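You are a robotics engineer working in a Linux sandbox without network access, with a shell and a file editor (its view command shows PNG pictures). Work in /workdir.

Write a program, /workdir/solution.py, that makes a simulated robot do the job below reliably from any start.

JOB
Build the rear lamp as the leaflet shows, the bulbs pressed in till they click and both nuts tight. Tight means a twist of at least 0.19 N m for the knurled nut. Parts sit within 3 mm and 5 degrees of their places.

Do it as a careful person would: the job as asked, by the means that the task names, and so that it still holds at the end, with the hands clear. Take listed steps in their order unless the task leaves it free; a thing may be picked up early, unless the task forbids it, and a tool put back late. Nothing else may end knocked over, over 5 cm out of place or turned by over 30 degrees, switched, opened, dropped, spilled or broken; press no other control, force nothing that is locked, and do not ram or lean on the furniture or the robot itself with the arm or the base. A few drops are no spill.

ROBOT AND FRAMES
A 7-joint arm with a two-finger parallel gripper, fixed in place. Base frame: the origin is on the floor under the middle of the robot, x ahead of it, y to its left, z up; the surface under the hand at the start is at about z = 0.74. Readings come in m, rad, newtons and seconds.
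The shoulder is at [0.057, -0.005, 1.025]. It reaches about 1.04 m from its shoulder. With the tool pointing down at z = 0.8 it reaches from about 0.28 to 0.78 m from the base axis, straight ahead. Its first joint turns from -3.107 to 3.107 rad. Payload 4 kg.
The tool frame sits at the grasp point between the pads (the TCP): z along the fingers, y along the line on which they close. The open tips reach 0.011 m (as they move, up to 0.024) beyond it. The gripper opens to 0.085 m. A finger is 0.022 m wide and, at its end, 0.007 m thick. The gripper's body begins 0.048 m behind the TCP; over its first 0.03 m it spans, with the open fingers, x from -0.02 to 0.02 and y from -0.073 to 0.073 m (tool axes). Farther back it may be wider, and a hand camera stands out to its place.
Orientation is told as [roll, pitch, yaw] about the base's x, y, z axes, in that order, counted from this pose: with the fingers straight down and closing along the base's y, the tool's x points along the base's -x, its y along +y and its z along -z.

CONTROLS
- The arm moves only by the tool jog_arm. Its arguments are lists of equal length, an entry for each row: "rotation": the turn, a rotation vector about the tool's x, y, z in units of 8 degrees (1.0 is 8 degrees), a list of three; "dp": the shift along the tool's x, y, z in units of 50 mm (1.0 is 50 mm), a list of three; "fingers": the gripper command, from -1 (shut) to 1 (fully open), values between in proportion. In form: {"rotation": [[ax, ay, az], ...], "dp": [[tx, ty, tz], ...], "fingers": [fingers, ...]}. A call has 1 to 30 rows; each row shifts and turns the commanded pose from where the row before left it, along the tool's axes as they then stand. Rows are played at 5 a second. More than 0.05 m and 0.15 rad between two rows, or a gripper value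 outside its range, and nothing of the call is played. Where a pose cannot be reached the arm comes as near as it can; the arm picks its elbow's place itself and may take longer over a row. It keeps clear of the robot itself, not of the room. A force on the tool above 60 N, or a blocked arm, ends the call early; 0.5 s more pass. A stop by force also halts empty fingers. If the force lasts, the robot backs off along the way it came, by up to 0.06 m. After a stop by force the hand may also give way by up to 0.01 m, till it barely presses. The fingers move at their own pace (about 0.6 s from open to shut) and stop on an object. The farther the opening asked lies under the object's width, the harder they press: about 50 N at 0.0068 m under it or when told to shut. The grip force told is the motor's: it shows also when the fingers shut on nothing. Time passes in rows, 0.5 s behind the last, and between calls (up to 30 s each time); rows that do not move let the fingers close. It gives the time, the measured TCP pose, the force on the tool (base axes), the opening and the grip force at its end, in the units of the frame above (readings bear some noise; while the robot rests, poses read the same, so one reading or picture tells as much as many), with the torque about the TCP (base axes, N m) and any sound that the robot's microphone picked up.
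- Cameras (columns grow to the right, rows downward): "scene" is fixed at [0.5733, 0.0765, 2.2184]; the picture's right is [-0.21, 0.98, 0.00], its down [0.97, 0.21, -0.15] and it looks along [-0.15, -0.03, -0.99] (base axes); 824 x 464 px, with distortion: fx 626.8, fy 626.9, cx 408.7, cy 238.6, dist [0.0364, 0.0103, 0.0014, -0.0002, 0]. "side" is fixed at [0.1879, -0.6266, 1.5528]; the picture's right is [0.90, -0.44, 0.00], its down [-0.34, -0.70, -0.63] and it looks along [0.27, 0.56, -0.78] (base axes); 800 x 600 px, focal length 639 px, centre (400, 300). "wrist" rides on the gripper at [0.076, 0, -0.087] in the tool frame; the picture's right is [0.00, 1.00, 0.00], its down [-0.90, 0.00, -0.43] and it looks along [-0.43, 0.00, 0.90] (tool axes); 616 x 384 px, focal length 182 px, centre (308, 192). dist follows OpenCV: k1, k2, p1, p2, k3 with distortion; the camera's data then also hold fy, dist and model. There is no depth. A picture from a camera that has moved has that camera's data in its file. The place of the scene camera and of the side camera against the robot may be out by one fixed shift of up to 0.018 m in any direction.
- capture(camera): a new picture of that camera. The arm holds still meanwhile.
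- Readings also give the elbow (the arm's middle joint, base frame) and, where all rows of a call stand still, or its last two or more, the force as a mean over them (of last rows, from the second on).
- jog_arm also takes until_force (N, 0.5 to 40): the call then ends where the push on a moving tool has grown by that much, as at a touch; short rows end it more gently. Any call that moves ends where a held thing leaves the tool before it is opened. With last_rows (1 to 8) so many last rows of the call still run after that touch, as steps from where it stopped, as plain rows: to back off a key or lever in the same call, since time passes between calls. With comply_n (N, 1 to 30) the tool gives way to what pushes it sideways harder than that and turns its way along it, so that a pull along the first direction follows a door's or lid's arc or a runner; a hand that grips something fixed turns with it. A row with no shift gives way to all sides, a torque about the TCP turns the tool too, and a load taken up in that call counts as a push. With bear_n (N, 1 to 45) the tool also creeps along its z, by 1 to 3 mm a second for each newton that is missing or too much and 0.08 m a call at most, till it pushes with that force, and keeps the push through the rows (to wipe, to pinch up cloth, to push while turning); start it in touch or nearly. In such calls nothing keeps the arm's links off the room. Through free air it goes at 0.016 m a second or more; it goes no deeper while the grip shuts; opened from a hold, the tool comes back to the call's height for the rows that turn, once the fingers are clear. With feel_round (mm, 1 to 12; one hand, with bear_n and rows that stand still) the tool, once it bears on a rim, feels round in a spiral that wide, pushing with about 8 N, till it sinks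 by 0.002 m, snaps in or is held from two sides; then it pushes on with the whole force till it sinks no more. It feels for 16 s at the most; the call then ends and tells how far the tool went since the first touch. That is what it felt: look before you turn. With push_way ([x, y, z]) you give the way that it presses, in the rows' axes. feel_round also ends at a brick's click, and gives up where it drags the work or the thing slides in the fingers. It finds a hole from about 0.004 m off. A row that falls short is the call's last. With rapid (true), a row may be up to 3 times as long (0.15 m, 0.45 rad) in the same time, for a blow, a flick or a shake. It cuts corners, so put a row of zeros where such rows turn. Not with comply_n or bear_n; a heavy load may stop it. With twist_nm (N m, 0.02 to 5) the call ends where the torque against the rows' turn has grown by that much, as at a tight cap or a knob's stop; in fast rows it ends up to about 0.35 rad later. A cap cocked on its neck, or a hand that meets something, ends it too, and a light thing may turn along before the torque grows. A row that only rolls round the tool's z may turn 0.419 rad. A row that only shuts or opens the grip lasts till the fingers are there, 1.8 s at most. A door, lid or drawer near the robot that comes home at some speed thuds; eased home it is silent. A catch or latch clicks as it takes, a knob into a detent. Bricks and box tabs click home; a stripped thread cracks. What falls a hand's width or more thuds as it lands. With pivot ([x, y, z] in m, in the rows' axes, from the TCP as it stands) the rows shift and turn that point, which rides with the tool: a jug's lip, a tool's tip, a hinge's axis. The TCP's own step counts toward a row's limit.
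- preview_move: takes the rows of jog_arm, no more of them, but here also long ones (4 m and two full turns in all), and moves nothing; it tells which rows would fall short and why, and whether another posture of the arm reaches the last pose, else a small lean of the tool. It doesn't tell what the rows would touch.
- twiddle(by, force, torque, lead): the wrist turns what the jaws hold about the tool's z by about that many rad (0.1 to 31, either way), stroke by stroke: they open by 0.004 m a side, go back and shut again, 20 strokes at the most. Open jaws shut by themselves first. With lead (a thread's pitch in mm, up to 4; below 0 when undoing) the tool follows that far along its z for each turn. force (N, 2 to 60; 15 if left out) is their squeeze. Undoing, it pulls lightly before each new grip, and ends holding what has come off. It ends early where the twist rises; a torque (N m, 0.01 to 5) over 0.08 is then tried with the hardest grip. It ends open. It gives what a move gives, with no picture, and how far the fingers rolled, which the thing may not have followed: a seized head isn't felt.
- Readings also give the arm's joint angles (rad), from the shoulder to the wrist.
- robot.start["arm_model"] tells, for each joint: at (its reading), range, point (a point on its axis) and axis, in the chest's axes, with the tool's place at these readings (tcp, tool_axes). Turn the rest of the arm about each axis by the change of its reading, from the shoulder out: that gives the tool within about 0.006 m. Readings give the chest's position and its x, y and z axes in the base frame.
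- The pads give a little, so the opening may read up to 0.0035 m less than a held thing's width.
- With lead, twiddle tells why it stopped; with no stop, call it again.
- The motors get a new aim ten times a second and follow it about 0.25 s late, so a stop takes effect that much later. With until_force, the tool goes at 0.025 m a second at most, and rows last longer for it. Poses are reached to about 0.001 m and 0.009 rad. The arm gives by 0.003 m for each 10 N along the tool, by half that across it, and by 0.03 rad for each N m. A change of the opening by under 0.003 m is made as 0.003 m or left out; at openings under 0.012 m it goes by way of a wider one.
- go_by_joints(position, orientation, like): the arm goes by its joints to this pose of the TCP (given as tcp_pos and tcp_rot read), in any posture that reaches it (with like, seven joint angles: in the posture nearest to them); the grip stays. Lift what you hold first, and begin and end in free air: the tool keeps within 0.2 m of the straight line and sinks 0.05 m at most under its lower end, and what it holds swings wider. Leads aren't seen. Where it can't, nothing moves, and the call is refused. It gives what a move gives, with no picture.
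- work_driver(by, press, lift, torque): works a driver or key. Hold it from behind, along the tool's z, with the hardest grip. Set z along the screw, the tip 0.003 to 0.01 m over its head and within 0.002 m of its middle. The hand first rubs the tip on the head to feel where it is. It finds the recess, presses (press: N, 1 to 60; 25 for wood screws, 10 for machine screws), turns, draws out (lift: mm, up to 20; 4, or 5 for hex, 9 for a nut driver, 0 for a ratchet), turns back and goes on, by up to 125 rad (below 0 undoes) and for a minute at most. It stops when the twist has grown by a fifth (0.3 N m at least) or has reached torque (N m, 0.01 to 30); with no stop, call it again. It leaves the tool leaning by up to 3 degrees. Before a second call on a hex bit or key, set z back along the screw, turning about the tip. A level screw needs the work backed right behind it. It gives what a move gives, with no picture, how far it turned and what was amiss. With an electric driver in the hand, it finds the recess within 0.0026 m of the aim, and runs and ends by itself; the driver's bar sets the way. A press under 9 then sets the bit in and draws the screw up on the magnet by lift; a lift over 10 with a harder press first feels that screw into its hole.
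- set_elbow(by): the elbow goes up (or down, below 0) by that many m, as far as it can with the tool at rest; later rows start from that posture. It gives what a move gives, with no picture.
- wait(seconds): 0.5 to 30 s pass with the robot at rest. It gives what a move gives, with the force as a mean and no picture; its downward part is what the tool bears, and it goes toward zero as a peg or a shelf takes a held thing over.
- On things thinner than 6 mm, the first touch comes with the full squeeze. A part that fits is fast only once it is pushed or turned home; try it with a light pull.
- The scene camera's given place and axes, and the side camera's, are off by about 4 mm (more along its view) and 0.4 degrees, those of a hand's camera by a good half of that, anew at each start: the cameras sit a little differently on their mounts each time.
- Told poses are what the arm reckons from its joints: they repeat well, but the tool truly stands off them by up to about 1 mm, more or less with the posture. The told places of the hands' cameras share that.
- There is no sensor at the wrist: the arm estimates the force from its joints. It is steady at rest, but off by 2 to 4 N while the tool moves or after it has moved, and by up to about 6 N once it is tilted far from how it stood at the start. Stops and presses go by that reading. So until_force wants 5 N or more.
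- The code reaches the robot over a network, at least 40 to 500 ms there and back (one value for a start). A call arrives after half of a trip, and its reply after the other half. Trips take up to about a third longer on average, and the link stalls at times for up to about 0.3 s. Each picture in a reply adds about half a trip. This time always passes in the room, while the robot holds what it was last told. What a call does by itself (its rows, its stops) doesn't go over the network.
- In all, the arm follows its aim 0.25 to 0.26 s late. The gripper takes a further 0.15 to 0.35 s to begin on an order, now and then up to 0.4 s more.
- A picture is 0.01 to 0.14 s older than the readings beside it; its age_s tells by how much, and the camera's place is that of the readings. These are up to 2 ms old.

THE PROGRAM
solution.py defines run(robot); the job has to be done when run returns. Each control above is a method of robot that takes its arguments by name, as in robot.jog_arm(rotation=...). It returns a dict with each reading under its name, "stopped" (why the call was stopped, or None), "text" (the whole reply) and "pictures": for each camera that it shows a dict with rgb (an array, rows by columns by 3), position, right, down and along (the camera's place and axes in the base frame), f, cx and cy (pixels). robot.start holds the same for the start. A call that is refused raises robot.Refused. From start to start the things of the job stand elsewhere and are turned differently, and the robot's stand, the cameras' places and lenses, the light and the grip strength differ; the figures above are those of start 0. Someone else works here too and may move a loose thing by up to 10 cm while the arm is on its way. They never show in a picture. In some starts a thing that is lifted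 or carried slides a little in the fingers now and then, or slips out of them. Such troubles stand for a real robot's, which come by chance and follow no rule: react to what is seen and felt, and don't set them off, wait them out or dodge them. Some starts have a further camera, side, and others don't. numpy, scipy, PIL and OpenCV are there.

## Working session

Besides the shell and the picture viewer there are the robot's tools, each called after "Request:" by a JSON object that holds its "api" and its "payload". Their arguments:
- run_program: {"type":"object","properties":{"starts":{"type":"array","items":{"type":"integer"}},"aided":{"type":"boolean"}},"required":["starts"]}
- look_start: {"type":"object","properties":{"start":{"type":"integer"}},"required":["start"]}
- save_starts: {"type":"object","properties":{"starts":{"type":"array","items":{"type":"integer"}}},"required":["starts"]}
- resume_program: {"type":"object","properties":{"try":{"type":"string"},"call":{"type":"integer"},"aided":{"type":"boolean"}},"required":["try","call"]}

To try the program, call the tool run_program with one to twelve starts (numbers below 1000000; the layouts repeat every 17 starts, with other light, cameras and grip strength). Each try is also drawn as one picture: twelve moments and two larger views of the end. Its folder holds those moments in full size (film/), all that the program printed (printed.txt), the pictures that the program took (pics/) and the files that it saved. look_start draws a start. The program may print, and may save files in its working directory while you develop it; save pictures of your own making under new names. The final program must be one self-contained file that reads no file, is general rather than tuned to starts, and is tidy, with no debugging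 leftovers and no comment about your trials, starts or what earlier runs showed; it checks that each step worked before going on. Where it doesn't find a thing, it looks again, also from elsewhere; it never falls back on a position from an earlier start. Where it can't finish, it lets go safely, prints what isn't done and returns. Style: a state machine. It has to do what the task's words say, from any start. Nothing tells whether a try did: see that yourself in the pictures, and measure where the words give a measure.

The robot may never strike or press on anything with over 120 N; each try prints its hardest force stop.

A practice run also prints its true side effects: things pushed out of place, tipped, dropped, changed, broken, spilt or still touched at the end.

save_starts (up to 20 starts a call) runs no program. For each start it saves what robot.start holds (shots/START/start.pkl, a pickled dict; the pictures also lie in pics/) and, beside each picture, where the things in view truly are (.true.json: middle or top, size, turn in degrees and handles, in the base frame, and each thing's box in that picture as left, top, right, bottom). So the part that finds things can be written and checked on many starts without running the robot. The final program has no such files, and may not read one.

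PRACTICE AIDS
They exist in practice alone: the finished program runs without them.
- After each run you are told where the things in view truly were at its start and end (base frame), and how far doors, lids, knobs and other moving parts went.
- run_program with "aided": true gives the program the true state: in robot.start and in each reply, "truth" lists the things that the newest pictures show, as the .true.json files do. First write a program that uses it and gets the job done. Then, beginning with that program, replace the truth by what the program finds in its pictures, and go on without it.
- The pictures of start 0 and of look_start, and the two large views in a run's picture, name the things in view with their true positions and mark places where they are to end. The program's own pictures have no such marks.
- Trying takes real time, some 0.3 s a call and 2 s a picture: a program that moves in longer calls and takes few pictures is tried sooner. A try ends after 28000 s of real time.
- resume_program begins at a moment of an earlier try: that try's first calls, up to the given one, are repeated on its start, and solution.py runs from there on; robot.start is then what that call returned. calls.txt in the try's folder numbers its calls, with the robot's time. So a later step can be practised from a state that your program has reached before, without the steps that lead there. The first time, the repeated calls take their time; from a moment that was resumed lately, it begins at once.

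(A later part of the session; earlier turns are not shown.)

```bash
cd /workdir; cat src/50_bench.py src/55_hand.py
```

```text
# ---------------------------------------------------------------- the bench and what stands on it

CLUTTER = 0.036
NEAR = 0.13
FRONT_EDGE = 0.17
LEAFLET_HALF, LEAFLET_DEPTH, LEAFLET_TOP = 0.21, 0.2, 0.275
LEAFLET_BODY = np.vstack([box_corners((0, LEAFLET_DEPTH), (-LEAFLET_HALF, LEAFLET_HALF), (0,)),
                          box_corners((0.08, LEAFLET_DEPTH), (-LEAFLET_HALF, LEAFLET_HALF), (LEAFLET_TOP,))])


def finger_points(opening, width):
    """Points on the open fingers, as low as they come while they close to a width; tool frame."""
    y, tip = opening / 2, tip_reach(width)
    finger = box_corners((-0.012, -0.004, 0.004, 0.012), (y + 0.001, y + 0.009), tip - vec(0, 0.01, 0.02, 0.03))
    return np.vstack([finger, finger * (1, -1, 1)])


def hand_points(opening):
    """Points on the hand behind the fingers, its camera and the wrist; tool frame."""
    y, tip = opening / 2, tip_reach(opening)
    knuckle = np.vstack([box_corners((-0.0135, 0, 0.0135), (y, y + 0.021), (tip - 0.036,)),
                         box_corners((-0.0195, 0, 0.0195), (y + 0.016, y + 0.033), (tip - 0.047,)),
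                         box_corners((-0.02, 0.02), (0.045, 0.073), (-0.08,))])
    palm = box_corners((-0.03, 0, 0.03), (-0.025, 0, 0.025), (-0.05, -0.08))
    camera = Mount().told(box_corners((-0.023, 0, 0.023), (-0.023, 0, 0.023), (0.002, -0.026)))
    boxes = np.vstack([box_corners((-0.06,), (-0.025, 0, 0.025), (-0.11, -0.15)), box_corners((0.085,), (-0.045, 0, 0.045), (-0.18,))])
    wrist = lathe([(0.048, -0.13), (0.048, -0.2), (0.055, -0.26), (0.07, -0.32)])[::6]
    return np.vstack([knuckle, knuckle * (1, -1, 1), palm, camera, boxes, wrist])


class Bench:
    """Knows where the lamp and the leaflet stand and what is on the lamp, and so where the hand may go."""

    def __init__(self):
        self.lamp = None
        self.leaflet = None
        self.fitted = []
        self.plates = []

    @property
    def covered(self):
        """How high the plates on the housing reach."""
        return max([0.0] + [part.seat + part.thickness for part, _ in self.fitted if part in PLATES])

    def standing(self):
        """The bodies of the bulbs, lenses and nuts on the lamp."""
        return [self.lamp(part.body + (x, 0, part.seat)) for part, x in self.fitted if part not in PLATES]

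    def hulls(self):
        """The bodies that are left out when a loose part is looked for."""
        studs = [self.lamp(NUT.body + (x, 0, NUT.seat)) for x in STUDS]
        sockets = [self.lamp(Lens.body + (x, 0, Lens.seat)) for x in SOCKETS]
        return [self.lamp(LAMP_BODY), *studs, *sockets] + ([self.leaflet(LEAFLET_BODY)] if self.leaflet else [])

    def solids(self):
        """The lamp as boxes along its axis: (x, half length, half width, top)."""
        boxes = [(0.0, *LAMP_HALF, self.covered)] + [(x, STUD_R, STUD_R, STUD_TOP) for x in STUDS]
        boxes += [(x, 0.011, 0.011, SOCKET_TOP) for x in SOCKETS]
        for part, x in self.fitted:
            half, _, top = part.body.max(0)
            boxes += [] if part in PLATES else [(x, 0.9 * half, 0.9 * half, part.seat + top)]
        return np.array(boxes)

    def headroom(self, points, floor, margin, doubt=0.008):
        """How far the lowest point is above the floor, the lamp and the leaflet, grown by margin and the leaflet also by doubt."""
        ground = np.full(len(points), floor)
        if self.lamp:
            x, y, _ = self.lamp.inv()(points).T[:, :, None]
            at, half_x, half_y, top = self.solids().T
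            if margin > 0.01:
                at, (half_x, half_y), top = 0.0, LAMP_HALF, LAMP_TOP
            inside = (abs(x - at) < half_x + margin) & (abs(y) < half_y + margin)
            ground = np.maximum(ground, (inside * (self.lamp.p[2] + top + min(margin, 0.012))).max(1))
        if self.leaflet:
            x, y, _ = self.leaflet.inv()(points).T
            spare = margin + doubt
            inside = (abs(y) < LEAFLET_HALF + spare) & (-spare < x) & (x < LEAFLET_DEPTH + spare)
            ground = np.maximum(ground, inside * (TABLE + np.minimum(3.3 * (x + spare), LEAFLET_TOP + spare)))
        return float((points[:, 2] - ground).min())

    def risk(self, tool, opening, width, views):
        """Infinite if the hand would hit something fixed; else grows with its low points not seen over bare bench."""
        fingers, hand = tool(finger_points(opening, width)), tool(hand_points(opening))
        if self.headroom(fingers, TABLE - 0.002, 0.0) < 0 or self.headroom(hand, TABLE + 0.008, 0.005) < 0:
            return math.inf
        points = np.vstack([fingers, hand])
        bare = np.max([view.tint_at("bench", points) for view in views] or [np.ones(len(points))], axis=0)
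        blocked = 0.6 * ramp(bare, 0.5, 0.2) * ramp(points[:, 2] - TABLE, CLUTTER + 0.004, 0.012)
        for plate in self.plates:
            local = plate.inv()(points)
            blocked += ramp((PLATE_HALF - abs(local[:, :2])).min(1), 0.0, 0.003) * (local[:, 2] < 0.012)
        return float(blocked.sum())

    def overhang(self, path):
        """How many poses of a path lie out beyond the bench's front edge."""
        return sum(self.lamp.inv()(pose.p)[1] > FRONT_EDGE for pose in path)

    def routes(self, start, goal, points, centre):
        """Ways from start to goal that keep the points clear of everything, as low as they can."""
        found = []
        for dip in (0.0, 0.1, 0.3):
            for extra_turns in (0, 1, -1):
                way = [start] + arc(start, goal, centre, dip, extra_turns)
                needs = vec(*(pose.p[2] - min(0, self.headroom(pose(points), TABLE + CLUTTER + 0.012, 0.02)) for pose in way))
                apart = np.maximum(abs(np.subtract.outer(range(len(way)), range(len(way)))) - 1, 0)
                way = [pose.at_height(z) for pose, z in zip(way, (needs - 0.03 * apart).max(1))]
                found.append(line(start, way[0]) + way[1:] + line(way[-1], goal))
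        return found

    def lamp_in(self, view):
        """The lamp as this picture shows it, which takes out what the arm's posture adds to the error."""
        view = view.masked(self.standing())
        plates = [self.lamp(part.body + UP * part.seat) for part, _ in self.fitted if part in PLATES]
        sights = [(view, lambda eye: housing_edges(eye, self.covered)), (view.masked([self.lamp(LAMP_BODY), *plates]), jig_edges)]
        seen, fit = fit_pose(sights, self.lamp, [0.0007, 0.0007, 0.0002, STIFF, STIFF, 0.002], (3, 1.5, 1.5))
        return seen if fit.share > 0.5 and fit.count > 25 else self.lamp

    def locate_fallen(self, views, part, near):
        """The pose of such a part in any attitude, also on top of other things, from two close pictures."""
        views = [view.masked(self.standing() + [self.leaflet(LEAFLET_BODY)]) for view in views]
        spots = []
        for blob in part.blobs:
            found = [spot for height in np.arange(0.008, 0.085, 0.007) for spot in blob.find(views, flat(near) + UP * (TABLE + height), NEAR)]
            spots += [spot for _, spot in sorted(found, key=lambda spot: -spot[0])[:6]]
        sights = [(view, part.edges) for view in views]

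        def worth(entry):
            return entry[1].count * part.credit(views, entry[0])

        rough = [fit_pose(sights, spot @ attitude, part.tumble, (6, 3, 1.5)) for spot in spots for attitude in part.attitudes]
        fits = [fit_pose(sights, pose, part.tumble, (3, 2, 1.5, 1.5)) for pose, _ in sorted(rough, key=worth)[-8:]]
        fits = [(pose, fit) for pose, fit in fits if worth((pose, fit)) and all(looks_right(view, part, pose, fit, 0.5) for view in views)
                and -0.004 < self.headroom(pose(part.body), TABLE, 0.0, -0.01) < CLUTTER]
        if fits:
            pose = max(fits, key=worth)[0]
            hovering = part.lowest(pose) - TABLE
            return pose.raised(-hovering) if hovering < 0.004 and isinstance(part, Turned) else pose
        on_rim = attitudes(0.011, (math.pi / 2,), np.radians(np.arange(0, 360, 10)))
        guesses = [spot.at_height(max(spot.p[2] - 0.008, TABLE + NUT_R)) @ attitude for spot in spots for attitude in on_rim]
        return nut_on_rim(views, guesses) if part is NUT and spots else None


def nut_on_rim(views, guesses):
    """The pose of a nut that lies on its rim, which shows grey on top while its faces mirror the bench; None if there is none."""
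    greys = [tint_of("grey", view.soft) * view.open for view in views]
    grid = box_corners(range(-3, 4), range(-3, 4), (0,))
    found = []
    for pose in guesses:
        for step in (0.0025, 0.0007):
            scores = sum(weight * view.sample(grey, view.project(pose(points) + step * grid[:, None])).mean(1)
                         for view, grey in zip(views, greys) for points, weight in ((NUT.rim, 1.0), (NUT.beside_rim, -0.6)))
            pose = pose.shifted(step * grid[scores.argmax()])
        found.append((scores.max() / len(views), pose))
    score, pose = max(found, key=lambda entry: entry[0])
    alone = min(view.tint_at("pale", ring(pose(UP * NUT_TOP / 2), 0.025, 36)[0]).mean() for view in views) < 0.05
    return pose if score > 0.7 and alone and all(NUT.shows_knurl(view, pose) for view in views) else None


def fit_held(view, part, holds):
    """Finds a part anew in the hand, given the poses that it has had there.

    Returns its pose (None if it does not show), and whether it has slid or swivelled to a new one.
    """
    across = view.tool.R[:, 1]
    ahead = unit(np.cross(across, UP))
    pads = Pose(view.tool(UP * (tip_reach(view.width) - PAD_DEPTH)), np.array([ahead, across, np.cross(ahead, across)]).T)

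    def fit_from(hold, start, sigma, reaches):
        between = pads.inv() @ view.tool @ hold
        fit = fit_edges([(view, part.edges, lambda x: (pads.nudged(start + x) @ between, None))], sigma, reaches)
        return view.tool.inv() @ pads.nudged(start + fit.x) @ between, fit

    def merit(entry):
        return entry[1].merit

    def likelier(old, new):
        return new if merit(new) > merit(old) + 8 + 0.1 * old[1].count else old

    firm = max((fit_from(hold, np.zeros(6), (part.creep, 0.0002, 0.001, 0.01, 0.005, 0.005), (3, 1.5, 1.5)) for hold in holds), key=merit)
    sunk = max((fit_from(holds[0], vec(0, 0, -down, 0, swivel, 0), (1.5 * part.creep, 0.0003, 0.003, *part.sway), (5, 3, 1.5, 1.5))
                for down in (0.002, 0.007, 0.012, 0.017) for swivel in part.swivels), key=merit)
    best = likelier(firm, sunk)
    for skid in part.skids:
        best = likelier(best, fit_from(firm[0], vec(skid, 0, 0, 0, 0, 0), (0.002, 0.0003, 0.002, *part.sway), (5, 3, 1.5, 1.5)))
    return (best[0], best is not firm) if best[1].share > 0.45 else (None, False)


def looks_right(view, part, pose, fit, least=0.55):
    return fit.share > least and fit.count > 36 * least and part.colour_share(view, pose) > 0.8 * least


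def seen_again(view, part, pose, least=0.38):
    """The part's pose refined in a new picture; None if it is not there."""
    if part is NUT and pose.tilt > 1.5:
        return nut_on_rim([view], [pose]) and pose
    pose, fit = fit_pose([(view, part.edges)], pose, part.play, (4, 3, 1.5, 1.5))
    return pose if looks_right(view, part, pose, fit, least) or (fit.share > least + 0.17 and fit.count > 20) else None


def locate(view, part, near, radius=NEAR):
    """The pose of such a part as it lies ready near a point, from a close picture; None if there is none."""
    found = []
    for score, spot in part.stencil.find([view], flat(near) + UP * (TABLE + part.plan_height), radius, leniency=0.4):
        fits = [(*fit_pose([(view, part.edges)], guess, sigma), trust) for guess, sigma, trust in part.guesses(spot)]
        pose, fit, _ = max(fits, key=lambda entry: entry[1].count * entry[2])
        if looks_right(view, part, pose, fit):
            found.append((fit.share + score - norm(flat(pose.p - near)), pose))
    return max(found, key=lambda entry: entry[0])[1] if found else None


def seen_in_place(view, part, place):
    """The pose of a part that is in a place on the lamp or straight above it; None if the picture shows none."""
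    fits = [fit_pose([(view, part.edges)], place.raised(by), (0.001, 0.001, 0.002, 0.02, 0.02, 0.01), (4, 3, 1.5, 1.5))
            for by in (0.0, 0.005, 0.01)]
    pose, fit = max(fits, key=lambda entry: entry[1].count)
    if part is BEZEL:  # the reflector under it has the same outline
        own, under = (fit_pose([(view, plate.edges)], place.raised(plate.seat - part.seat),
                               (0.0007, 0.0007, 0.0005, 0.005, 0.003, 0.005), (3, 1.5, 1.5))[1] for plate in (BEZEL, REFLECTOR))
        if own.share < under.share + 0.14:
            return None
    return pose if looks_right(view, part, pose, fit, 0.5) else None


# ---------------------------------------------------------------- the hand with its camera

HIGH = 1.12
LOOKING = 0.078


class Hand:
    """Moves the arm round the bench, carries a part and takes the pictures."""

    def __init__(self, robot):
        self.robot, self.arm, self.bench, self.mount = robot, Arm(robot), Bench(), Mount()
        self.fixed = {name: np.zeros(3) for name in robot.start["pictures"] if name != "wrist"}
        self.part, self.held, self.holds = None, None, []

    @property
    def carries(self):
        return self.arm.load_width is not None

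    def points(self):
        own = [finger_points(self.arm.width, self.arm.width), hand_points(self.arm.width)]
        return np.vstack(own + ([self.held(self.part.body)] if self.carries else []))

    def azimuth(self, point):
        return bearing(point - self.arm.kin.shoulder)

    def routes(self, goal):
        """The ways to a pose, best first; a load is kept over the bench."""
        routes = self.bench.routes(self.arm.aim, goal, self.points(), self.arm.kin.shoulder)
        return sorted(routes, key=lambda route: len(route) + (10 * self.bench.overhang(route) if self.carries else 0))

    def go(self, goal):
        if not self.travel(goal):
            raise Trouble("a pose could not be reached")

    def travel(self, goal):
        """Travels towards a pose over everything that stands on the bench; False if the arm falls short of it."""
        arm = self.arm
        least = min(0.1, arm.kin.margin(arm.joints) - 0.02)
        route = next((route for route in self.routes(goal) if arm.kin.follow(route, arm.joints) > least), None)
        if route and not arm.play(route) and "force" in arm.stopped:
            raise Trouble("the hand met something on its way")
        if self.arrive(goal):
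            return True
        self.rise()
        arm.repose(self.lookout(self.azimuth(goal.p)))
        arm.play(max(self.routes(goal), key=lambda route: min(0.1, arm.kin.follow(route, arm.joints))))
        return self.arrive(goal)

    def arrive(self, goal):
        """Makes up for a small shortfall; whether the tool is at the pose then."""
        arm = self.arm
        if arm.miss(goal, 0.0) > 0.002 and arm.miss(goal) < 0.015:
            arm.aim = arm.pose
            arm.move(goal)
        return arm.miss(goal) < 0.008

    def rise(self):
        """Goes up clear of the bench and draws in."""
        arm = self.arm
        arm.move(arm.aim.at_height(max(arm.aim.p[2], TABLE + 0.12)))
        outwards = flat(arm.aim.p - arm.kin.shoulder)
        arm.move(arm.aim.shifted(-unit(outwards) * max(0.0, norm(outwards) - 0.5)).at_height(HIGH))

    def lookout(self, azimuth):
        """A pose high up and near the shoulder, not so far round that the hand would meet the robot's body."""
        azimuth = float(np.clip(azimuth, -1.6, 1.6))
        return Pose(flat(self.arm.kin.shoulder) + 0.4 * heading(azimuth) + UP * HIGH, tool_axes(azimuth + math.pi, -0.5))

    def straight_down(self, point):
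        return Pose(point, tool_axes(self.azimuth(point) + math.pi))

    def look(self):
        self.arm.rest()
        return View(self.robot.capture(camera="wrist")["pictures"]["wrist"], self.arm.width, self.mount)

    def look_round(self):
        """New pictures from the fixed cameras, by name, with the arm left out."""
        views = {}
        for name, shift in self.fixed.items():
            views[name] = View(self.robot.capture(camera=name)["pictures"][name]).masked(self.arm.hulls())
            views[name].camera = views[name].told.shifted(shift)
        return views

    def viewpoint(self, target, distance, yaw, pitch, slant):
        """The tool's pose that puts the camera at a distance from a target, looking down at that slant."""
        sight = tool_axes(yaw, slant)[:, 2]
        return Pose(target - distance * sight, tool_axes(yaw, pitch)) @ Pose(-CAMERA_AT)

    def look_from(self, options):
        """Takes a picture from the best of some (cost, pose); None if the hand can be at none of them."""
        points = self.points()
        clear = [(cost, self.arm.kin.ease(pose), pose) for cost, pose in options
                 if self.bench.headroom(pose(points), TABLE + CLUTTER + 0.012, 0.015) > 0]
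        rated = [(cost - ease, pose) for cost, ease, pose in clear if ease > 0]
        if not rated:
            return None
        self.travel(min(rated, key=lambda entry: entry[0])[1])
        return self.look()

    def look_at(self, target, distance=0.2):
        """Looks at a point from above, as straight down as it can."""
        outwards = self.azimuth(target) + math.pi
        return self.look_from([(abs(slant) + 0.3 * abs(swivel) + 5 * farther,
                                self.viewpoint(target, distance + farther, outwards + swivel, pitch, slant))
                               for swivel in (0.0, 0.8, -0.8, 1.6, -1.6) for farther in (0.0, 0.04)
                               for pitch, slant in ((-0.35, 0.0), (0.0, 0.1), (-0.6, -0.3), (-0.85, -0.5), (0.0, 0.4), (0.3, 0.4))])

    def look_from_beside(self):
        """Looks at the same place as before, from a hand's width to one side."""
        return self.look_from([(5 * (higher - abs(aside)), (self.arm.aim @ Pose((0, aside, 0))).raised(higher))
                               for aside in (0.09, -0.09, 0.05, -0.05) for higher in (0.0, 0.04)])

    def look_at_load(self):
        """Takes a picture and finds the carried part in the hand anew; returns the view with the part left out."""
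        view = self.look()
        held, slid = fit_held(view, self.part, self.holds)
        self.held = held or self.held
        if slid:
            self.holds.append(held)
        return view.masked([(view.tool @ self.held)(self.part.body)])

    def make_room(self):
        """Spreads the fingers a little, which eases aside a loose neighbour that stopped them on their way down."""
        arm, opening = self.arm, self.arm.opening
        arm.grip(min(OPEN, opening + 0.009))
        arm.move(arm.aim.raised(0.005))
        arm.grip(opening)

    def close(self, part, pose, grasp):
        """Shuts the fingers on a part, which squares it up between the pads."""
        arm = self.arm
        arm.grip(max(0.0, grasp.width - part.squeeze))
        if not arm.grips(grasp.width, part.wider):
            arm.grip(grasp.opening)
            raise Trouble(f"the fingers did not close on the {part.name}")
        error = arm.pose.inv() @ grasp.tool
        self.held = Pose(error.p * (1, 0, 1), turn(turn_of(error.R) * (0, 1, 0))) @ grasp.tool.inv() @ pose
        self.part, self.holds, arm.load_width = part, [self.held], arm.width

    def let_go(self, gap=0.006):
        self.arm.grip(min(OPEN, self.arm.width + 2 * gap))
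        self.arm.move(self.arm.aim.raised(0.06), 0.02)

    def set_down(self):
        """Lowers whatever is between the fingers till it bears on something, and lets go."""
        self.arm.load_width = None
        self.arm.feel(TABLE + 0.005, 0.004)
        self.let_go(0.008)
```

```bash
cd /workdir; sed -n 1,270p src/60_job.py
```

```text
# ---------------------------------------------------------------- the state machine

MOST_TROUBLES, MOST_TAKES, MOST_SEARCHES, MOST_FINDS = 20, 24, 4, 5
LOOKOUTS = (-0.35, 1.4)
RAILS_BEGIN = 0.22
NUDGES = 0.0008 * vec((0, 0), (-1, 0), (1, 0), (-0.5, 0.8), (0.5, -0.8), (-2, 0), (2, 0), (0.5, 0.8), (-0.5, -0.8),
                      (0, 1.8), (0, -1.8), (-3, 0), (3, 0))
THREAD, RUN_DOWN = 0.001, 0.0056
TORQUES, TIGHT = (0.4, 0.3, 0.25), 0.25


class Stuck(Trouble):
    """The job cannot be finished."""


class Job:
    """Each state is a method that does one thing, checks it and returns the next state.

    survey -> calibrate -> (for each part: find -> plan -> take -> bring -> insert -> check) -> tighten -> withdraw -> report.
    In place of check, a bulb goes through press, and a nut through gauge and run_down. A part that cannot be fitted as it
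    lies first goes through draw_near or lay_down. After a trouble, recover frees the hand and goes on at the state in resume.
    """

    def __init__(self, robot):
        self.hand = Hand(robot)
        self.arm, self.bench, self.kin = self.hand.arm, self.hand.bench, self.hand.arm.kin
        self.resume = self.survey
        self.tight = False
        self.troubles, self.takes, self.searches, self.fittings = 0, 0, 0, 0
        self.survey_views, self.hints, self.finds, self.failed_grasps = [], [], [], []
        self.pose, self.view, self.choice, self.resting_place, self.nut_height = None, None, None, None, None

    @property
    def part(self):
        return STEPS[len(self.bench.fitted)][0]

    @property
    def x(self):
        return STEPS[len(self.bench.fitted)][1]

    @property
    def finish(self):
        """The state that follows when the part has been let go in its place."""
        return self.press if self.part is BULB else self.gauge if self.part is NUT else self.check

    def run(self, state):
        while state:
            try:
                state = state()
            except (Trouble, ArithmeticError, LookupError, ValueError, cv2.error) as trouble:
                state = self.after(state, trouble)

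    def after(self, state, trouble):
        """The state that follows a trouble."""
        print(f"trouble: {trouble}")
        self.troubles += 1
        if state in (self.give_up, self.withdraw):
            return self.withdraw if state == self.give_up else self.report
        if isinstance(trouble, Slip):
            self.hints = [self.arm.pose.p] + [self.arm.pose.p + NEAR * heading(angle) for angle in FULL_TURN[::2]]
        return self.give_up if isinstance(trouble, Stuck) or self.troubles > MOST_TROUBLES else self.recover

    def count_try(self):
        self.takes += 1
        if self.takes > MOST_TAKES:
            raise Stuck(f"the {self.part.name} cannot be fitted")

    def begin_step(self):
        self.troubles, self.takes, self.searches = 0, 0, 0
        self.hints, self.finds, self.failed_grasps = [], [], []
        self.resume = self.find if len(self.bench.fitted) < len(STEPS) else self.tighten
        return self.resume

    def end_step(self):
        self.bench.fitted.append((self.part, self.x))
        return self.begin_step

    # ------------------------------------------------------------ getting to know the bench

    def survey(self):
        """Finds the housing roughly, from two places of the arm."""
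        self.arm.grip(LOOKING)
        self.hand.rise()
        here = self.hand.azimuth(self.arm.pose.p)
        self.survey_views = []
        for azimuth in sorted(LOOKOUTS, key=lambda angle: abs(angle - here)):
            self.arm.repose(self.hand.lookout(azimuth - 0.15 * (self.troubles % 4)))
            self.survey_views += [("wrist", self.hand.look()), *self.hand.look_round().items()]
        middle = flat(self.kin.shoulder) + UP * (TABLE + HOUSING_TOP)
        found = [spot for _, view in self.survey_views for spot in HOUSING_STENCIL.find([view], middle, 0.7)]
        if not found:
            raise Trouble("the housing is not in sight")
        lamp = max(found, key=lambda spot: spot[0])[1]
        amber_left = np.cross(lamp.p - middle, lamp.R[:, 0])[2] > 0
        self.bench.lamp = upright(lamp.p, lamp.yaw + (0 if amber_left else math.pi))
        self.find_leaflet()
        return self.calibrate

    def find_leaflet(self):
        behind = self.bench.lamp.at_height(TABLE) @ upright((0, -0.25, 0), -math.pi / 2)
        yaws = behind.yaw + np.radians(np.arange(-40, 41, 4))
        found = [spot for _, view in self.survey_views for spot in LEAFLET_STENCIL.find([view], behind.p, 0.25, yaws)]
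        if not found:
            raise Trouble("the leaflet is not in sight")
        self.bench.leaflet = max(found, key=lambda spot: spot[0])[1]

    def calibrate(self):
        """Measures the housing from close by, and with it how the cameras truly sit."""
        hand, lamp = self.hand, self.bench.lamp
        hand.mount = Mount()
        view = hand.look_at(lamp.p, 0.22)
        spots = view and HOUSING_STENCIL.find([view], lamp.p, 0.06, lamp.yaw + np.radians(np.arange(-10, 11, 2)))
        if not spots:
            raise Trouble("the housing is not where it seemed to be")
        lamp, views = spots[0][1], []
        for swivel, pitch, slant in ((0.0, 0.3, 0.6), (0.0, 0.0, 0.1), (math.pi / 2, 0.0, 0.1)):
            hand.go(hand.viewpoint(lamp.p, 0.17, lamp.yaw + math.pi / 2 + swivel, pitch, slant))
            views.append(hand.look())
        hand.mount.true, lamp, fit = calibrate(views, hand.mount, lamp)
        if fit.share < 0.6:
            raise Trouble("the housing could not be measured")
        self.bench.lamp = lamp
        for name in hand.fixed:
            views = [view for camera, view in self.survey_views if camera == name]
            spots = [spot for view in views for spot in HOUSING_STENCIL.find([view], lamp.p, 0.04)]
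            if spots:
                hand.fixed[name] += flat(lamp.p - max(spots, key=lambda spot: spot[0])[1].p)
            for view in views:
                view.camera = view.told.shifted(hand.fixed[name])
        self.find_leaflet()
        self.survey_views = []
        return self.begin_step

    # ------------------------------------------------------------ finding a part

    def spots(self, views, leniency):
        middle = self.bench.lamp.at_height(TABLE + self.part.plan_height).p
        found = [spot for view in views
                 for spot in self.part.stencil.find([view.masked(self.bench.hulls())], middle, 0.7, leniency=leniency)]
        return [spot.p for _, spot in sorted(found, key=lambda spot: -spot[0]) if norm(flat(spot.p - self.kin.shoulder)) < 1.05]

    def leads(self):
        """Places where the part may be, likeliest first; each source is asked only when those before are used up."""
        hand, lamp = self.hand, self.bench.lamp
        yield from self.hints
        yield from self.spots(hand.look_round().values(), 1.5)[:2]
        for swivel in (1.0, -1.0):
            hand.travel(hand.lookout(hand.azimuth(lamp.p) + swivel))
            yield from self.spots([hand.look(), *hand.look_round().values()], 1.0)[:3]
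        for y, along in ((0.13, np.arange(0.4, -0.7, -0.2)), (-0.12, np.arange(-0.6, 0.5, 0.2)), (0.0, np.arange(0.5, -0.6, -0.2))):
            yield from (lamp((x, y, 0)) for x in along)

    def sight(self, lead):
        """The part's pose from two close looks near a lead; it may lie anyhow, also on other things."""
        self.view = self.hand.look_at(flat(lead) + UP * (TABLE + 0.01))
        ready = self.view and locate(self.view.masked(self.bench.hulls()), self.part, lead)
        second = self.view and self.hand.look_from_beside()
        if not second:
            return ready
        credit = self.part.credit([self.view, second], ready) if ready else 0.0
        again = ready and seen_again(second, self.part, ready, 0.5)
        if credit == 1 and again and norm(again.p - ready.p) < 0.0025:
            return ready
        return self.bench.locate_fallen([self.view, second], self.part, lead) or (ready if credit and self.troubles % 3 == 0 else None)

    def find(self):
        """Goes from lead to lead till the hand camera shows the part; a place that keeps failing waits for the next search."""
        self.resume = self.find
        self.arm.grip(LOOKING)
        visited = []
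        for lead in self.leads():
            while not count_near(lead, visited) and count_near(lead, self.finds) < MOST_FINDS:
                visited.append(lead)
                self.pose = self.sight(lead)
                close = self.pose and norm(flat(self.pose.p - lead)) < (NEAR if self.searches % 2 else 0.05)
                if close and count_near(self.pose.p, self.finds) < MOST_FINDS:
                    self.hints = [self.pose.p]
                    if self.in_place(self.bench.lamp):
                        return self.finish if self.part in (BULB, NUT) else self.end_step
                    self.finds.append(self.pose.p)
                    return self.plan
                lead = self.pose.p if self.pose else lead
        self.finds, self.searches = [], self.searches + 1
        raise (Trouble if self.searches < MOST_SEARCHES else Stuck)(f"the {self.part.name} is not in sight")

    # ------------------------------------------------------------ taking a part

    def fittings_for(self, held):
        """The ways to set the part on the lamp from this hold, as (ease, turn), best first."""
        found = []
        for yaw in self.part.seat_yaws(held):
            tool = self.bench.lamp @ upright((self.x, 0, self.part.entry), yaw) @ held.inv()
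            if self.bench.headroom(tool(hand_points(0.04)), TABLE + CLUTTER, -0.01) > 0:
                found.append((self.kin.ease(tool) + 0.02 * self.kin.margin(self.kin.posture(tool)), yaw))
        return sorted((entry for entry in found if entry[0] > 0.1), reverse=True)

    def rated_grasps(self):
        """The grasps that the arm can make on the part as it lies, as (cost, number, direct), cheapest first."""
        rated = []
        for number, grasp in enumerate(self.part.grasps(self.pose)):
            cost = grasp.cost + self.bench.risk(grasp.tool, grasp.opening, grasp.width, [self.view])
            cost += 2 * sum(norm(tool.p - grasp.tool.p) + 0.05 * norm(tool.R - grasp.tool.R) < 0.015 for tool in self.failed_grasps)
            ease = min(self.kin.ease(grasp.tool.raised(by)) for by in (0.0, 0.06)) if cost < math.inf else -1
            if ease > 0:
                direct = grasp.direct and bool(self.fittings_for(grasp.tool.inv() @ self.pose))
                rated.append((cost + 1 - ease + (0 if direct else 3), number, direct))
        return sorted(rated)

    def handy(self, pose, views=()):
        """Whether a part that lay like this could be taken with ease, and fitted or stood up from that hold."""
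        return any(self.bench.risk(grasp.tool, grasp.opening, grasp.width, views) + grasp.cost * grasp.direct < 0.7
                   and self.kin.ease(grasp.tool) > 0.5 and (grasp.rights or self.fittings_for(grasp.tool.inv() @ pose))
                   for grasp in self.part.grasps(pose) if grasp.rights or grasp.direct and grasp.cost < 0.5)

    def place_on_rails(self):
        """Where a plate that lies too far out on the rails could be drawn to; None if it is not on them."""
        lamp, pose = self.bench.lamp, self.pose
        along = lamp.inv()(pose.p)[0]
        level = upright(pose.p, pose.yaw).at_height(TABLE + RAIL_TOP)
        places = [level.shifted(-distance * lamp.R[:, 0]) for distance in np.arange(0.06, along - RAILS_BEGIN, 0.02)]
        if not places or not TABLE + 0.003 < pose.p[2] < TABLE + RAIL_TOP + 0.003:
            return None
        return next(filter(self.handy, places), places[-1])

    def bare_places(self, R, views):
        """Poses in which the part, turned like R and then about the vertical, lies on bare bench; nearest first."""
        middle = self.part.body.mean(0)
        shape = (self.part.body - middle) @ R.T
        around = np.vstack([(shape * (1, 1, 0) + 0.035 * heading(angle)) * scale for angle in FULL_TURN for scale in (0.5, 1.0)])
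        spots = self.bench.lamp.at_height(TABLE)(box_corners(np.arange(-0.66, 0.5, 0.03), np.arange(-0.24, 0.125, 0.03), (0,)))
        spots = [spot for spot in spots if 0.3 < norm(flat(spot - self.kin.shoulder)) < 0.75]
        offered = []
        for spot in sorted(spots, key=lambda spot: norm(spot - self.pose.p)):
            if all(norm(spot - other) > 0.05 for other in offered):
                for yaw in sorted(wrap(FULL_TURN), key=abs):
                    if np.max([view.tint_at("bench", upright(spot, yaw)(around)) for view in views], axis=0).min() > 0.5:
                        offered.append(spot)
                        yield upright(spot - UP * shape[:, 2].min(), yaw) @ Pose(-R @ middle, R)

    def place_on_bench(self, grasp, laying, views):
        """Where the part could be laid down from this grasp, to be taken better; None if nowhere."""
        R = laying(grasp.tool.R[:, 1]) @ self.pose.R
        hold = self.pose.inv() @ grasp.tool
        lowest_of_hand = (hold(hand_points(grasp.opening)) @ R[2]).min() - (self.part.body @ R[2]).min()
        second_best = None
        for place in self.bare_places(R, views) if lowest_of_hand > 0.008 else ():
            tool = place @ hold
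            if self.kin.ease(tool) > 0.3 and self.bench.risk(tool, grasp.opening, grasp.width, views) < 1.0:
                if self.handy(self.part.lying(place), views):
                    return place
                second_best = second_best or place
        return second_best if R[2, 2] > self.pose.R[2, 2] + 0.5 else None

    def plan(self):
        """Chooses the grasp; where none leads to the lamp, also a place to bring the part to for a better one."""
        self.count_try()
        others = [plate for plate in PLATES if self.part in PLATES and PLATES.index(plate) > PLATES.index(self.part)]
        self.bench.plates = list(filter(None, (locate(self.view, plate, self.pose.p, 0.16) for plate in others)))
        views, grasps = None, self.part.grasps(self.pose)
        for laying, (_, self.choice, direct) in itertools.product(self.part.layings(self.pose), self.rated_grasps()[:40]):
            grasp = grasps[self.choice]
            if direct:
                self.resting_place = None
                return self.take
            if grasp.width:
                views = views or [view.masked(self.bench.hulls()) for view in (self.view, *self.hand.look_round().values())]
            self.resting_place = self.place_on_bench(grasp, laying, views) if grasp.width else self.place_on_rails()
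            if self.resting_place:
                return self.take if grasp.width else self.draw_near
        raise Trouble(f"no way to take the {self.part.name}")
```

```bash
cd /workdir; sed -n 271,520p src/60_job.py; cat hooks.py
```

```text
    def confirm(self):
        """Checks that the part is still where it was seen; returns the chosen grasp for its refined pose."""
        pose = seen_again(self.hand.look(), self.part, self.pose)
        if pose is None:
            raise Trouble(f"the {self.part.name} is no longer where it was")
        self.pose = pose
        return self.part.grasps(pose)[self.choice]

    def reach_for(self, short):
        """Lowers the fingers to the chosen grasp, or to within short of it."""
        hand, arm = self.hand, self.arm
        grasp = self.part.grasps(self.pose)[self.choice]
        top = max(TABLE + CLUTTER, self.pose(self.part.body)[:, 2].max())
        above = grasp.tool.raised(top + 0.012 - grasp.tool(finger_points(grasp.opening, grasp.opening))[:, 2].min())
        arm.opening = grasp.opening
        self.failed_grasps.append(grasp.tool)
        hand.go(above)
        grasp = self.confirm()
        arm.move(grasp.tool.at_height(above.p[2]))
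        arm.feel(grasp.tool.p[2], 0.005, 7.0)
        for _ in range(2):
            if self.part in PLATES and grasp.width and short < arm.pose.p[2] - grasp.tool.p[2] < 0.016:
                hand.make_room()
                arm.move(grasp.tool.at_height(arm.aim.p[2]))
                arm.feel(grasp.tool.p[2], 0.005, 7.0)
        if arm.pose.p[2] > grasp.tool.p[2] + short:
            raise Trouble(f"something is in the way at the {self.part.name}")

    def take(self):
        """Lowers the open fingers round the part, closes them and lifts it."""
        hand, arm = self.hand, self.arm
        self.reach_for(0.002)
        grasp = self.confirm()
        arm.settle(grasp.tool)
        hand.close(self.part, self.pose, grasp)
        if not arm.move(arm.aim.raised(0.03), 0.005, until_force=15.0):
            hand.set_down()
            raise Trouble(f"the {self.part.name} does not come free")
        self.failed_grasps.pop()
        self.fittings = 0
        return self.lay_down if self.resting_place else self.bring

    def draw_near(self):
        """Hooks the closed fingers into the plate's middle window and draws it along the rails."""
        arm = self.arm
        self.reach_for(0.007)
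        way = flat(self.resting_place.p - self.pose.p)
        arm.move(arm.aim.shifted(way + 0.012 * unit(way) + 0.001 * UP), 0.005, until_force=20.0)
        arm.move(arm.aim.shifted(-0.008 * unit(way)), 0.004)
        arm.move(arm.aim.raised(0.06), 0.01)
        self.hints = [self.resting_place.p]
        return self.find

    def lay_down(self):
        """Sets the carried part on its resting place."""
        self.hand.go((self.resting_place @ self.hand.held.inv()).raised(0.03))
        self.hand.set_down()
        self.hints = [self.resting_place.p]
        return self.find

    # ------------------------------------------------------------ fitting a part

    def bring(self):
        """Carries the part to the lamp and lines it up just above its place; each new go aims a little beside the last."""
        hand, arm, part = self.hand, self.arm, self.part
        ways = self.fittings_for(hand.held)
        if not ways or self.fittings >= len(NUDGES):
            raise Trouble(f"the {part.name} does not go on from this hold")
        place = upright((self.x, 0, 0), ways[0][1])
        hover = place.raised(LAMP_TOP + 0.014)
        hand.go(self.bench.lamp @ hover.shifted(vec(0, part.aside, 0)) @ hand.held.inv())
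        lamp = self.bench.lamp_in(hand.look_at_load())
        arm.move(lamp @ hover @ hand.held.inv())
        self.resume, self.hints = self.finish, [lamp(place.p)]
        nudge = turn(UP * arm.aim.yaw) @ vec(*NUDGES[self.fittings], 0)
        entry = (lamp @ place.raised(part.entry)).shifted(nudge)
        arm.move(entry @ hand.held.inv(), 0.005, until_force=7.0)
        if not isinstance(part, Turned):
            hand.look_at_load()
        arm.settle(entry @ hand.held.inv(), part.lever)
        self.fittings += 1
        return self.insert

    def height(self):
        """How far the carried part's underside is above the housing's top, where it is highest."""
        return (self.bench.lamp.inv() @ self.arm.pose @ self.hand.held)(self.part.foot)[:, 2].max()

    def insert(self):
        """Lowers the part by feel; if it does not go deep enough, draws it out for another go."""
        hand, arm, part = self.hand, self.arm, self.part
        start = arm.aim
        offset = start.p[2] - self.height()
        if arm.feel(offset + max(part.aim, part.entry - 0.01), 0.001) and part.aim < part.entry - 0.01:
            arm.feel(offset + part.aim, 0.003 if part.entry - part.aim > 0.02 else 0.001)
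        if part is BULB and part.enough < self.height() < SOCKET_TOP - 0.002:
            arm.feel(offset + part.aim, 0.001)
        if part in PLATES:
            hand.look_at_load()
        if self.height() > part.enough:
            arm.move(start, 0.005)
            return self.bring
        hand.let_go()
        return self.finish

    def touch(self, top):
        """Lowers the closed finger tips on the part in its place; returns how much higher than top they met it."""
        hand, arm = self.hand, self.arm
        self.resume = self.finish
        home = self.bench.lamp((self.x, 0, top + tip_reach(0.0)))
        arm.opening = 0.0
        hand.go(hand.straight_down(home + UP * 0.022))
        arm.feel(home[2] - 0.005, 0.002)
        return arm.pose.p[2] - home[2]

    def press(self):
        """Pushes the bulb home with the closed finger tips, till it clicks."""
        arm = self.arm
        arm.heard = ""
        height = self.touch(BULB_TOP)
        if not arm.stopped or height > (0.008 if self.troubles else 0.005):
            self.resume = self.find
            raise Trouble("the bulb does not stand in its socket")
        arm.press(52.0)
        clicked = bool(arm.heard)
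        arm.move(arm.aim.raised(0.04), 0.02)
        if not clicked and not (height < 0 and self.troubles):
            raise Trouble("the bulb did not click")
        return self.end_step

    def gauge(self):
        """Feels how high the nut stands on its stud."""
        self.nut_height = self.touch(NUT.seat + NUT_TOP)
        self.arm.move(self.arm.aim.raised(0.03), 0.02)
        if not -0.0022 < self.nut_height < 0.009:
            self.resume = self.find
            raise Trouble("the nut does not sit on its stud")
        return self.end_step if self.nut_height < 0.0022 else self.run_down

    def straddle(self, x, height):
        """Sets the open fingers round the nut on a stud, which stands that far above its seat."""
        hand, arm = self.hand, self.arm
        tool = hand.straight_down(self.bench.lamp((x, 0, NUT.seat + height + 0.006 + tip_reach(2 * NUT_R))))
        arm.opening = 2 * (NUT_R + NUT.gap)
        hand.go(tool.raised(0.035))
        arm.feel(tool.p[2], 0.005, 7.0)
        if arm.pose.p[2] > tool.p[2] + 0.003:
            raise Trouble("something is in the way at a nut")
        arm.settle(tool)

    def screw(self, angle, torque):
        """Turns the nut between the fingers by up to that angle; returns the twist at which it stopped, else 0."""
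        arm = self.arm
        while angle > 0.5:
            arm.call("twiddle", by=min(angle, 31.0), force=15, torque=torque, lead=1000 * THREAD)
            arm.opening = arm.width
            if arm.stopped:
                told = re.search(r"(\d+\.\d+) N m", arm.stopped)
                return float(told[1]) if told else torque if "rose to the torque" in arm.stopped else 0.0
            angle -= max(arm.reply["fingers rolled"], 1.0)
        return 0.0

    def run_down(self):
        """Runs the nut down to just above the bezel; drawn up alone, it would tip the bezel."""
        self.count_try()
        self.straddle(self.x, self.nut_height)
        self.screw(2 * math.pi * min(self.nut_height - 0.0007, RUN_DOWN) / THREAD, TIGHT)
        self.hand.let_go(0.004)
        return self.gauge

    def in_place(self, lamp):
        """Whether the part, as it was last seen, is in its place, or only needs pressing or screwing home."""
        off = (lamp @ Pose((self.x, 0, self.part.seat))).inv() @ self.pose
        highest = 0.008 if self.part in (BULB, NUT) else 0.004
        return norm(flat(off.p)) < 0.003 and off.R[2, 2] > math.cos(0.06) and -0.004 < off.p[2] < highest

    def check(self):
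        """Looks whether the part sits in its place, from up to three sides."""
        hand, part = self.hand, self.part
        for look in (hand.look, lambda: hand.look_at(self.bench.lamp((self.x, 0, part.seat)), 0.18), hand.look_from_beside):
            view = look()
            lamp = view and self.bench.lamp_in(view.masked([self.bench.lamp(part.body + (self.x, 0, part.seat))]))
            self.pose = view and seen_in_place(view, part, lamp @ Pose((self.x, 0, part.seat)))
            if self.pose and self.in_place(lamp):
                return self.end_step
            self.arm.grip(LOOKING)
        self.resume = self.find
        raise Trouble(f"the {part.name} is not in its place")

    def draw_up(self, x):
        """Turns a nut till the twist says that it is tight; returns how far the fingers rolled at the last."""
        self.straddle(x, 0.0)
        if not any(self.screw(14.0, torque) >= TIGHT for torque in TORQUES):
            raise Trouble("a nut does not get tight")
        rolled = self.arm.reply["fingers rolled"]
        self.hand.let_go(0.004)
        return rolled

    def tighten(self):
        """Draws the nuts up in turn, then again, since each may ease the other."""
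        for repeat in range(3):
            if max([self.draw_up(x) for x in STUDS[::-1]]) < 1.0 and repeat:
                break
        self.tight = True
        return self.withdraw

    # ------------------------------------------------------------ troubles and the end

    def free_hand(self):
        """Puts back what the hand carries, and lifts the fingers clear."""
        hand, arm = self.hand, self.arm
        if hand.carries:
            self.resume, self.resting_place = self.find, self.pose
            self.lay_down()
        elif arm.width > 0.002 and arm.reply["gripper_force"] > 4:
            hand.set_down()
        else:
            arm.move(arm.aim.raised(0.05), 0.02)

    def recover(self):
        self.free_hand()
        return self.resume

    def give_up(self):
        self.free_hand()
        return self.withdraw

    def withdraw(self):
        if self.hand.carries:
            self.hand.set_down()
        self.hand.rise()
        return self.report

    def report(self):
        left = [f"fit the {part.name}" for part, _ in STEPS[len(self.bench.fitted):]] + ([] if self.tight else ["tighten the nuts"])
        print("not done: " + ", ".join(left) if left else "the lamp is built")


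def run(robot):
    job = Job(robot)
    job.run(job.survey)


# ==== practice hooks (never part of the final file)
import pickle, time, traceback, builtins, io, base64, zlib
np.set_printoptions(precision=4, suppress=True, linewidth=220)
_S = {'shots': [], 'job': None, 'state': '', 'truth': None, 'n': 0, 'snaps': {}, 'log': None, 'brief': []}
def log(*a):
    _S['log'].write(' '.join(str(x) for x in a) + '\n'); _S['log'].flush()
def print(*a):
    log('>>', *a); j = _S['job']; _S['brief'].append('%s@%d/%d' % (' '.join(str(x) for x in a)[:60].replace('trouble: ', '!'), len(j.bench.fitted), _S['n']))
def _true(part):
    return [t for t in (_S['truth'] or []) if part.name in t['name']]
def _parts(): return list({id(p): p for p, _ in STEPS}.values())
def _plain(o):
    if isinstance(o, Part): return ('@part', o.name)
    if isinstance(o, (Pose, Mount, Bench, Grasp)): return ('@obj', type(o).__name__, {k: _plain(v) for k, v in o.__dict__.items()})
    if isinstance(o, (View, _Spy, Job, Hand, Arm, Kinematics)): return ('@skip',)
    if isinstance(o, np.ndarray): return o
    if callable(o): return ('@state', getattr(o, '__name__', ''))
    if isinstance(o, (list, tuple)): return type(o)(_plain(x) for x in o)
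    if isinstance(o, dict): return {k: _plain(v) for k, v in o.items() if k not in ('pictures',)}
    return o
def _fancy(o, job):
    if isinstance(o, tuple) and o and isinstance(o[0], str) and o[0][:1] == '@':
        if o[0] == '@part': return next(p for p in _parts() if p.name == o[1])
        if o[0] == '@state': return getattr(job, o[1], None)
        if o[0] == '@skip': return None
        C = globals()[o[1]]; x = C() if C is not Grasp else object.__new__(C); x.__dict__.update({k: _fancy(v, job) for k, v in o[2].items()}); return x
    if isinstance(o, (list, tuple)): return type(o)(_fancy(x, job) for x in o)
    if isinstance(o, dict): return {k: _fancy(v, job) for k, v in o.items()}
    return o
class _Spy:
    def __init__(self, robot, start): self._r = robot; self.start = start; self.Refused = robot.Refused
    def __getattr__(self, name):
        f = getattr(self._r, name)
        def call(**kw):
            r = f(**kw); _S['n'] += 1
            if r.get('truth') is not None and (name == 'capture' and kw['camera'] == 'wrist'): _S['truth'] = r['truth']
            if name == 'capture':
                j = _S['job']; p = dict(r['pictures'][kw['camera']]); m = j.hand.mount
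                p['rgb'] = cv2.imencode('.png', p['rgb'])[1]
                _S['shots'].append(dict(tag='%s %s' % (_S['state'], kw['camera']), pic=p, width=j.arm.width, mount=(m.true.p, m.true.R), cam=kw['camera'], call=_S['n'], truth=r.get('truth'), step=len(j.bench.fitted), shift=j.hand.fixed.get(kw['camera']),
                    joints=j.arm.joints, lamp=j.bench.lamp and (j.bench.lamp.p, j.bench.lamp.R), leaflet=j.bench.leaflet and (j.bench.leaflet.p, j.bench.leaflet.R), held=j.hand.held and (j.hand.held.p, j.hand.held.R), pose=j.pose and (j.pose.p, j.pose.R)))
            elif r.get('stopped') or r.get('heard') or name == 'twiddle' or _S['state'] in VERBOSE:
                st = r.get('stopped') or ''
                log('      #%d %s t=%.0f p=%s F=%s T=%s w=%.4f/%.0f stop=%r heard=%r %s' % (_S['n'], name, r['clock'], r['tcp_pos'], r['wrist_force'], r['torque'], r['width'], r['gripper_force'], 'touch' if 'as was asked' in st else st[:200], r.get('heard'), r.get('fingers rolled', '')))
                if 'left the tool' in st: _S['brief'].append('SLIP(%s)' % _S['state'])
            return r
        return call
VERBOSE = ('draw_near',)
def _wrap_state(name):
    f = getattr(Job, name)
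    def g(self):
        _S['state'] = name; a = self.arm
        _S['snaps'][_S['n']] = (name, [_plain(o.__dict__) for o in (self, self.hand, self.arm)])
        log('[%s] step %d call %d shot %d t=%.0f p=%s q=%s' % (name, len(self.bench.fitted), _S['n'], len(_S['shots']), a.reply['clock'], a.pose.p.round(3), a.joints.round(1)))
        t0 = time.process_time(); r = f(self)
        if name == 'survey' or name == 'calibrate':
            m = self.hand.mount
            log('    lamp', self.bench.lamp.p, round(self.bench.lamp.yaw, 4), 'leaflet', self.bench.leaflet.p, round(self.bench.leaflet.yaw, 2), 'mount', ((m.true.p - m.told.p) * 1000).round(1), (turn_of(m.true.R @ m.told.R.T) * 1000).round(1))
        if name == 'find' and self.pose: log('    found', self.part.name, self.pose(self.part.body.mean(0)), 'tilt %.2f' % math.acos(min(1, self.pose.R[2, 2])), [(t['centre'], t['tilt']) for t in _true(self.part)], 'cpu %.1f' % (time.process_time() - t0))
        if name == 'plan':
            g_ = self.part.grasps(self.pose)[self.choice]
            log('    grasp', self.choice, 'cost %.2f risk %.2f ease %.2f pitch %.2f w %.3f/%.3f' % (g_.cost, self.bench.risk(g_.tool, g_.opening, g_.width, [self.view]), self.kin.ease(g_.tool), g_.tool.tilt, g_.width, g_.opening), 'rest', self.resting_place and self.resting_place.p, 'plates', len(self.bench.plates), 'cpu %.1f' % (time.process_time() - t0))
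        if name == 'bring' and self.hand.carries: log('    lined up', ((self.bench.lamp.inv() @ a.pose @ self.hand.held)([(0, 0, 0), (self.part.lever, 0, 0)]).ravel() * 1000).round(1))
        if name == 'gauge':
            _S['state'] = 'peek'; self.hand.look(); log('    gauge %.1f' % (self.nut_height * 1000), 'true', [((self.bench.lamp.inv()(t['centre']) * 1000 - vec(self.x * 1000, 0, 31.5)).round(1).tolist(), t['tilt']) for t in _true(NUT)])
        if name == 'check':
            log('    seen', self.pose and (self.bench.lamp.inv()(self.pose.p) * 1000 - vec(self.x, 0, self.part.seat) * 1000).round(1), self.pose and round(self.pose.tilt, 3), r.__name__)
            if _S['truth']: log('    true', [(self.bench.lamp.inv()(t['centre']) * 1000).round(1).tolist() + [t['tilt']] for t in _true(self.part)])
        return r
    g.__name__ = name; setattr(Job, name, g)
for _n in 'survey calibrate find plan take draw_near lay_down bring insert press gauge run_down check tighten recover give_up withdraw report'.split():
    _wrap_state(_n)
_fp, _cal, _fh, _height, _letgo, _fallen, _go, _play = fit_pose, calibrate, fit_held, Job.height, Hand.let_go, Bench.locate_fallen, Hand.go, Arm.play
def fit_pose(sights, guess, sigma, reaches=(6, 3, 1.5, 1.5)):
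    P, f = _fp(sights, guess, sigma, reaches)
    if _S['state'] not in ('find', 'plan'): log('      fit', np.round(f.x * 1000, 1), 'share %.2f n %d' % (f.share, f.count))
    return P, f
def fit_held(view, part, holds):
    h, slid = _fh(view, part, holds); held = holds[0]
    c = vec(0, 0, (part.body[:, 2].max() + part.body[:, 2].min()) / 2)
    T = _true(part); tt = min(T, key=lambda t: norm(vec(*t['centre']) - view.tool.p)) if T else None
    log('      held', (held(c) * 1000).round(1), 'now', h and ((h(c) - held(c)) * 1000).round(1), h and round(math.degrees((view.tool @ h).tilt), 1), 'SLID' if slid else '',
        'TRUE', tt and ((view.tool.inv()(tt['centre']) - held(c)) * 1000).round(1), tt and tt['tilt'])
    if slid or not h: _S['brief'].append('%s@%d' % ('slid' if slid else 'unseen', len(_S['job'].bench.fitted)))
    return h, slid
def height(self):
    h = _height(self); log('      height %.1f (enough %.1f)' % (h * 1000, self.part.enough * 1000)); return h
Job.height = height
def let_go(self, gap=0.006):
    _letgo(self, gap)
    if _S['state'] == 'tighten' and _S['truth']:
        self.look(); log('    nuts', [((self.bench.lamp.inv()(t['centre']) * 1000).round(1).tolist(), t.get('yaw'), t['tilt']) for t in _true(NUT)])
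Hand.let_go = let_go
def locate_fallen(self, views, part, near):
    t0 = time.process_time(); p = _fallen(self, views, part, near)
    log('      fallen near', near, '->', p and p(part.body.mean(0)), p and p.R[:, 2], [(t['centre'], t['tilt']) for t in _true(part)], 'cpu %.1f' % (time.process_time() - t0)); return p
Bench.locate_fallen = locate_fallen
DROPS = {}
def go(self, goal):
    step = len(self.bench.fitted)
    _S['drop'] = DROPS.pop(step) if _S['state'] == 'bring' and self.carries and step in DROPS else None
    return _go(self, goal)
def play(self, path, **options):
    t = _S.pop('drop', None)
    if t is not None:
        k = max(1, int(len(path) * t)); _play(self, path[:k]); log('    INJECTED DROP at', self.pose.p, _S['job'].bench.lamp.inv()(self.pose.p)); _S['brief'].append('DROP')
        self.robot.jog_arm(rotation=[[0, 0, 0]] * 3, dp=[[0, 0, 0]] * 3, fingers=[min(1.0, 2 * (self.width + 0.012) / OPEN - 1)] * 3)
        self.load_width = None; raise Slip('the part left the fingers')
    try: return _play(self, path, **options)
    except Slip:
        L = _S['job'].bench.lamp.inv()
        log('      slip on path', [((L(r.p) * 1000).round().astype(int).tolist(), round(r.yaw, 2)) for r in path[::max(1, len(path) // 12)]], 'rows', len(path), 'at', L(self.pose.p), round(self.pose.yaw, 2)); raise
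Hand.go, Arm.play = go, play
def calibrate(views, mount, housing):
    r = _cal(views, mount, housing); log('      cal', np.round(r[2].x * 1000, 1), 'share %.2f n %d' % (r[2].share, r[2].count)); return r
def run(robot):
    _S['log'] = open('log.txt', 'w'); start = dict(robot.start); snap = None
    if 'SNAPSHOT' in globals():
        first, _S['n'], snap = pickle.loads(zlib.decompress(base64.b64decode(SNAPSHOT))); start = {**first, **{k: v for k, v in start.items() if k not in ('pictures', 'arm_model')}}
    else: first = {**start, 'pictures': dict.fromkeys(start['pictures'])}
    job = _S['job'] = Job(_Spy(robot, start))
    if 'PLAN_DROPS' in globals(): DROPS.update(PLAN_DROPS(np.random.default_rng(zlib.crc32(repr(first['joint angles']).encode() + bytes(np.asarray(robot.start['pictures']['scene']['rgb'][::50, ::50]).ravel()) if not snap else b'')))); log('drops', DROPS)
    try:
        if snap:
            for o, d in zip((job, job.hand, job.arm), snap[1]):
                o.__dict__.update({k: _fancy(v, job) for k, v in d.items() if not (isinstance(v, tuple) and v == ('@skip',)) and k != 'survey_views'})
            job.bench = job.hand.bench
            state = getattr(job, snap[0])
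            if 'RESUME' in globals(): state = RESUME(job) or state
            job.run(state)
        else: job.run(job.survey)
    except BaseException: log(traceback.format_exc()); builtins.print(traceback.format_exc()[-600:])
    finally:
        pickle.dump(_S['shots'], open('shots.pkl', 'wb')); pickle.dump((first, _S['snaps']), open('snaps.pkl', 'wb')); builtins.print('; '.join(_S['brief'])[-700:])
```

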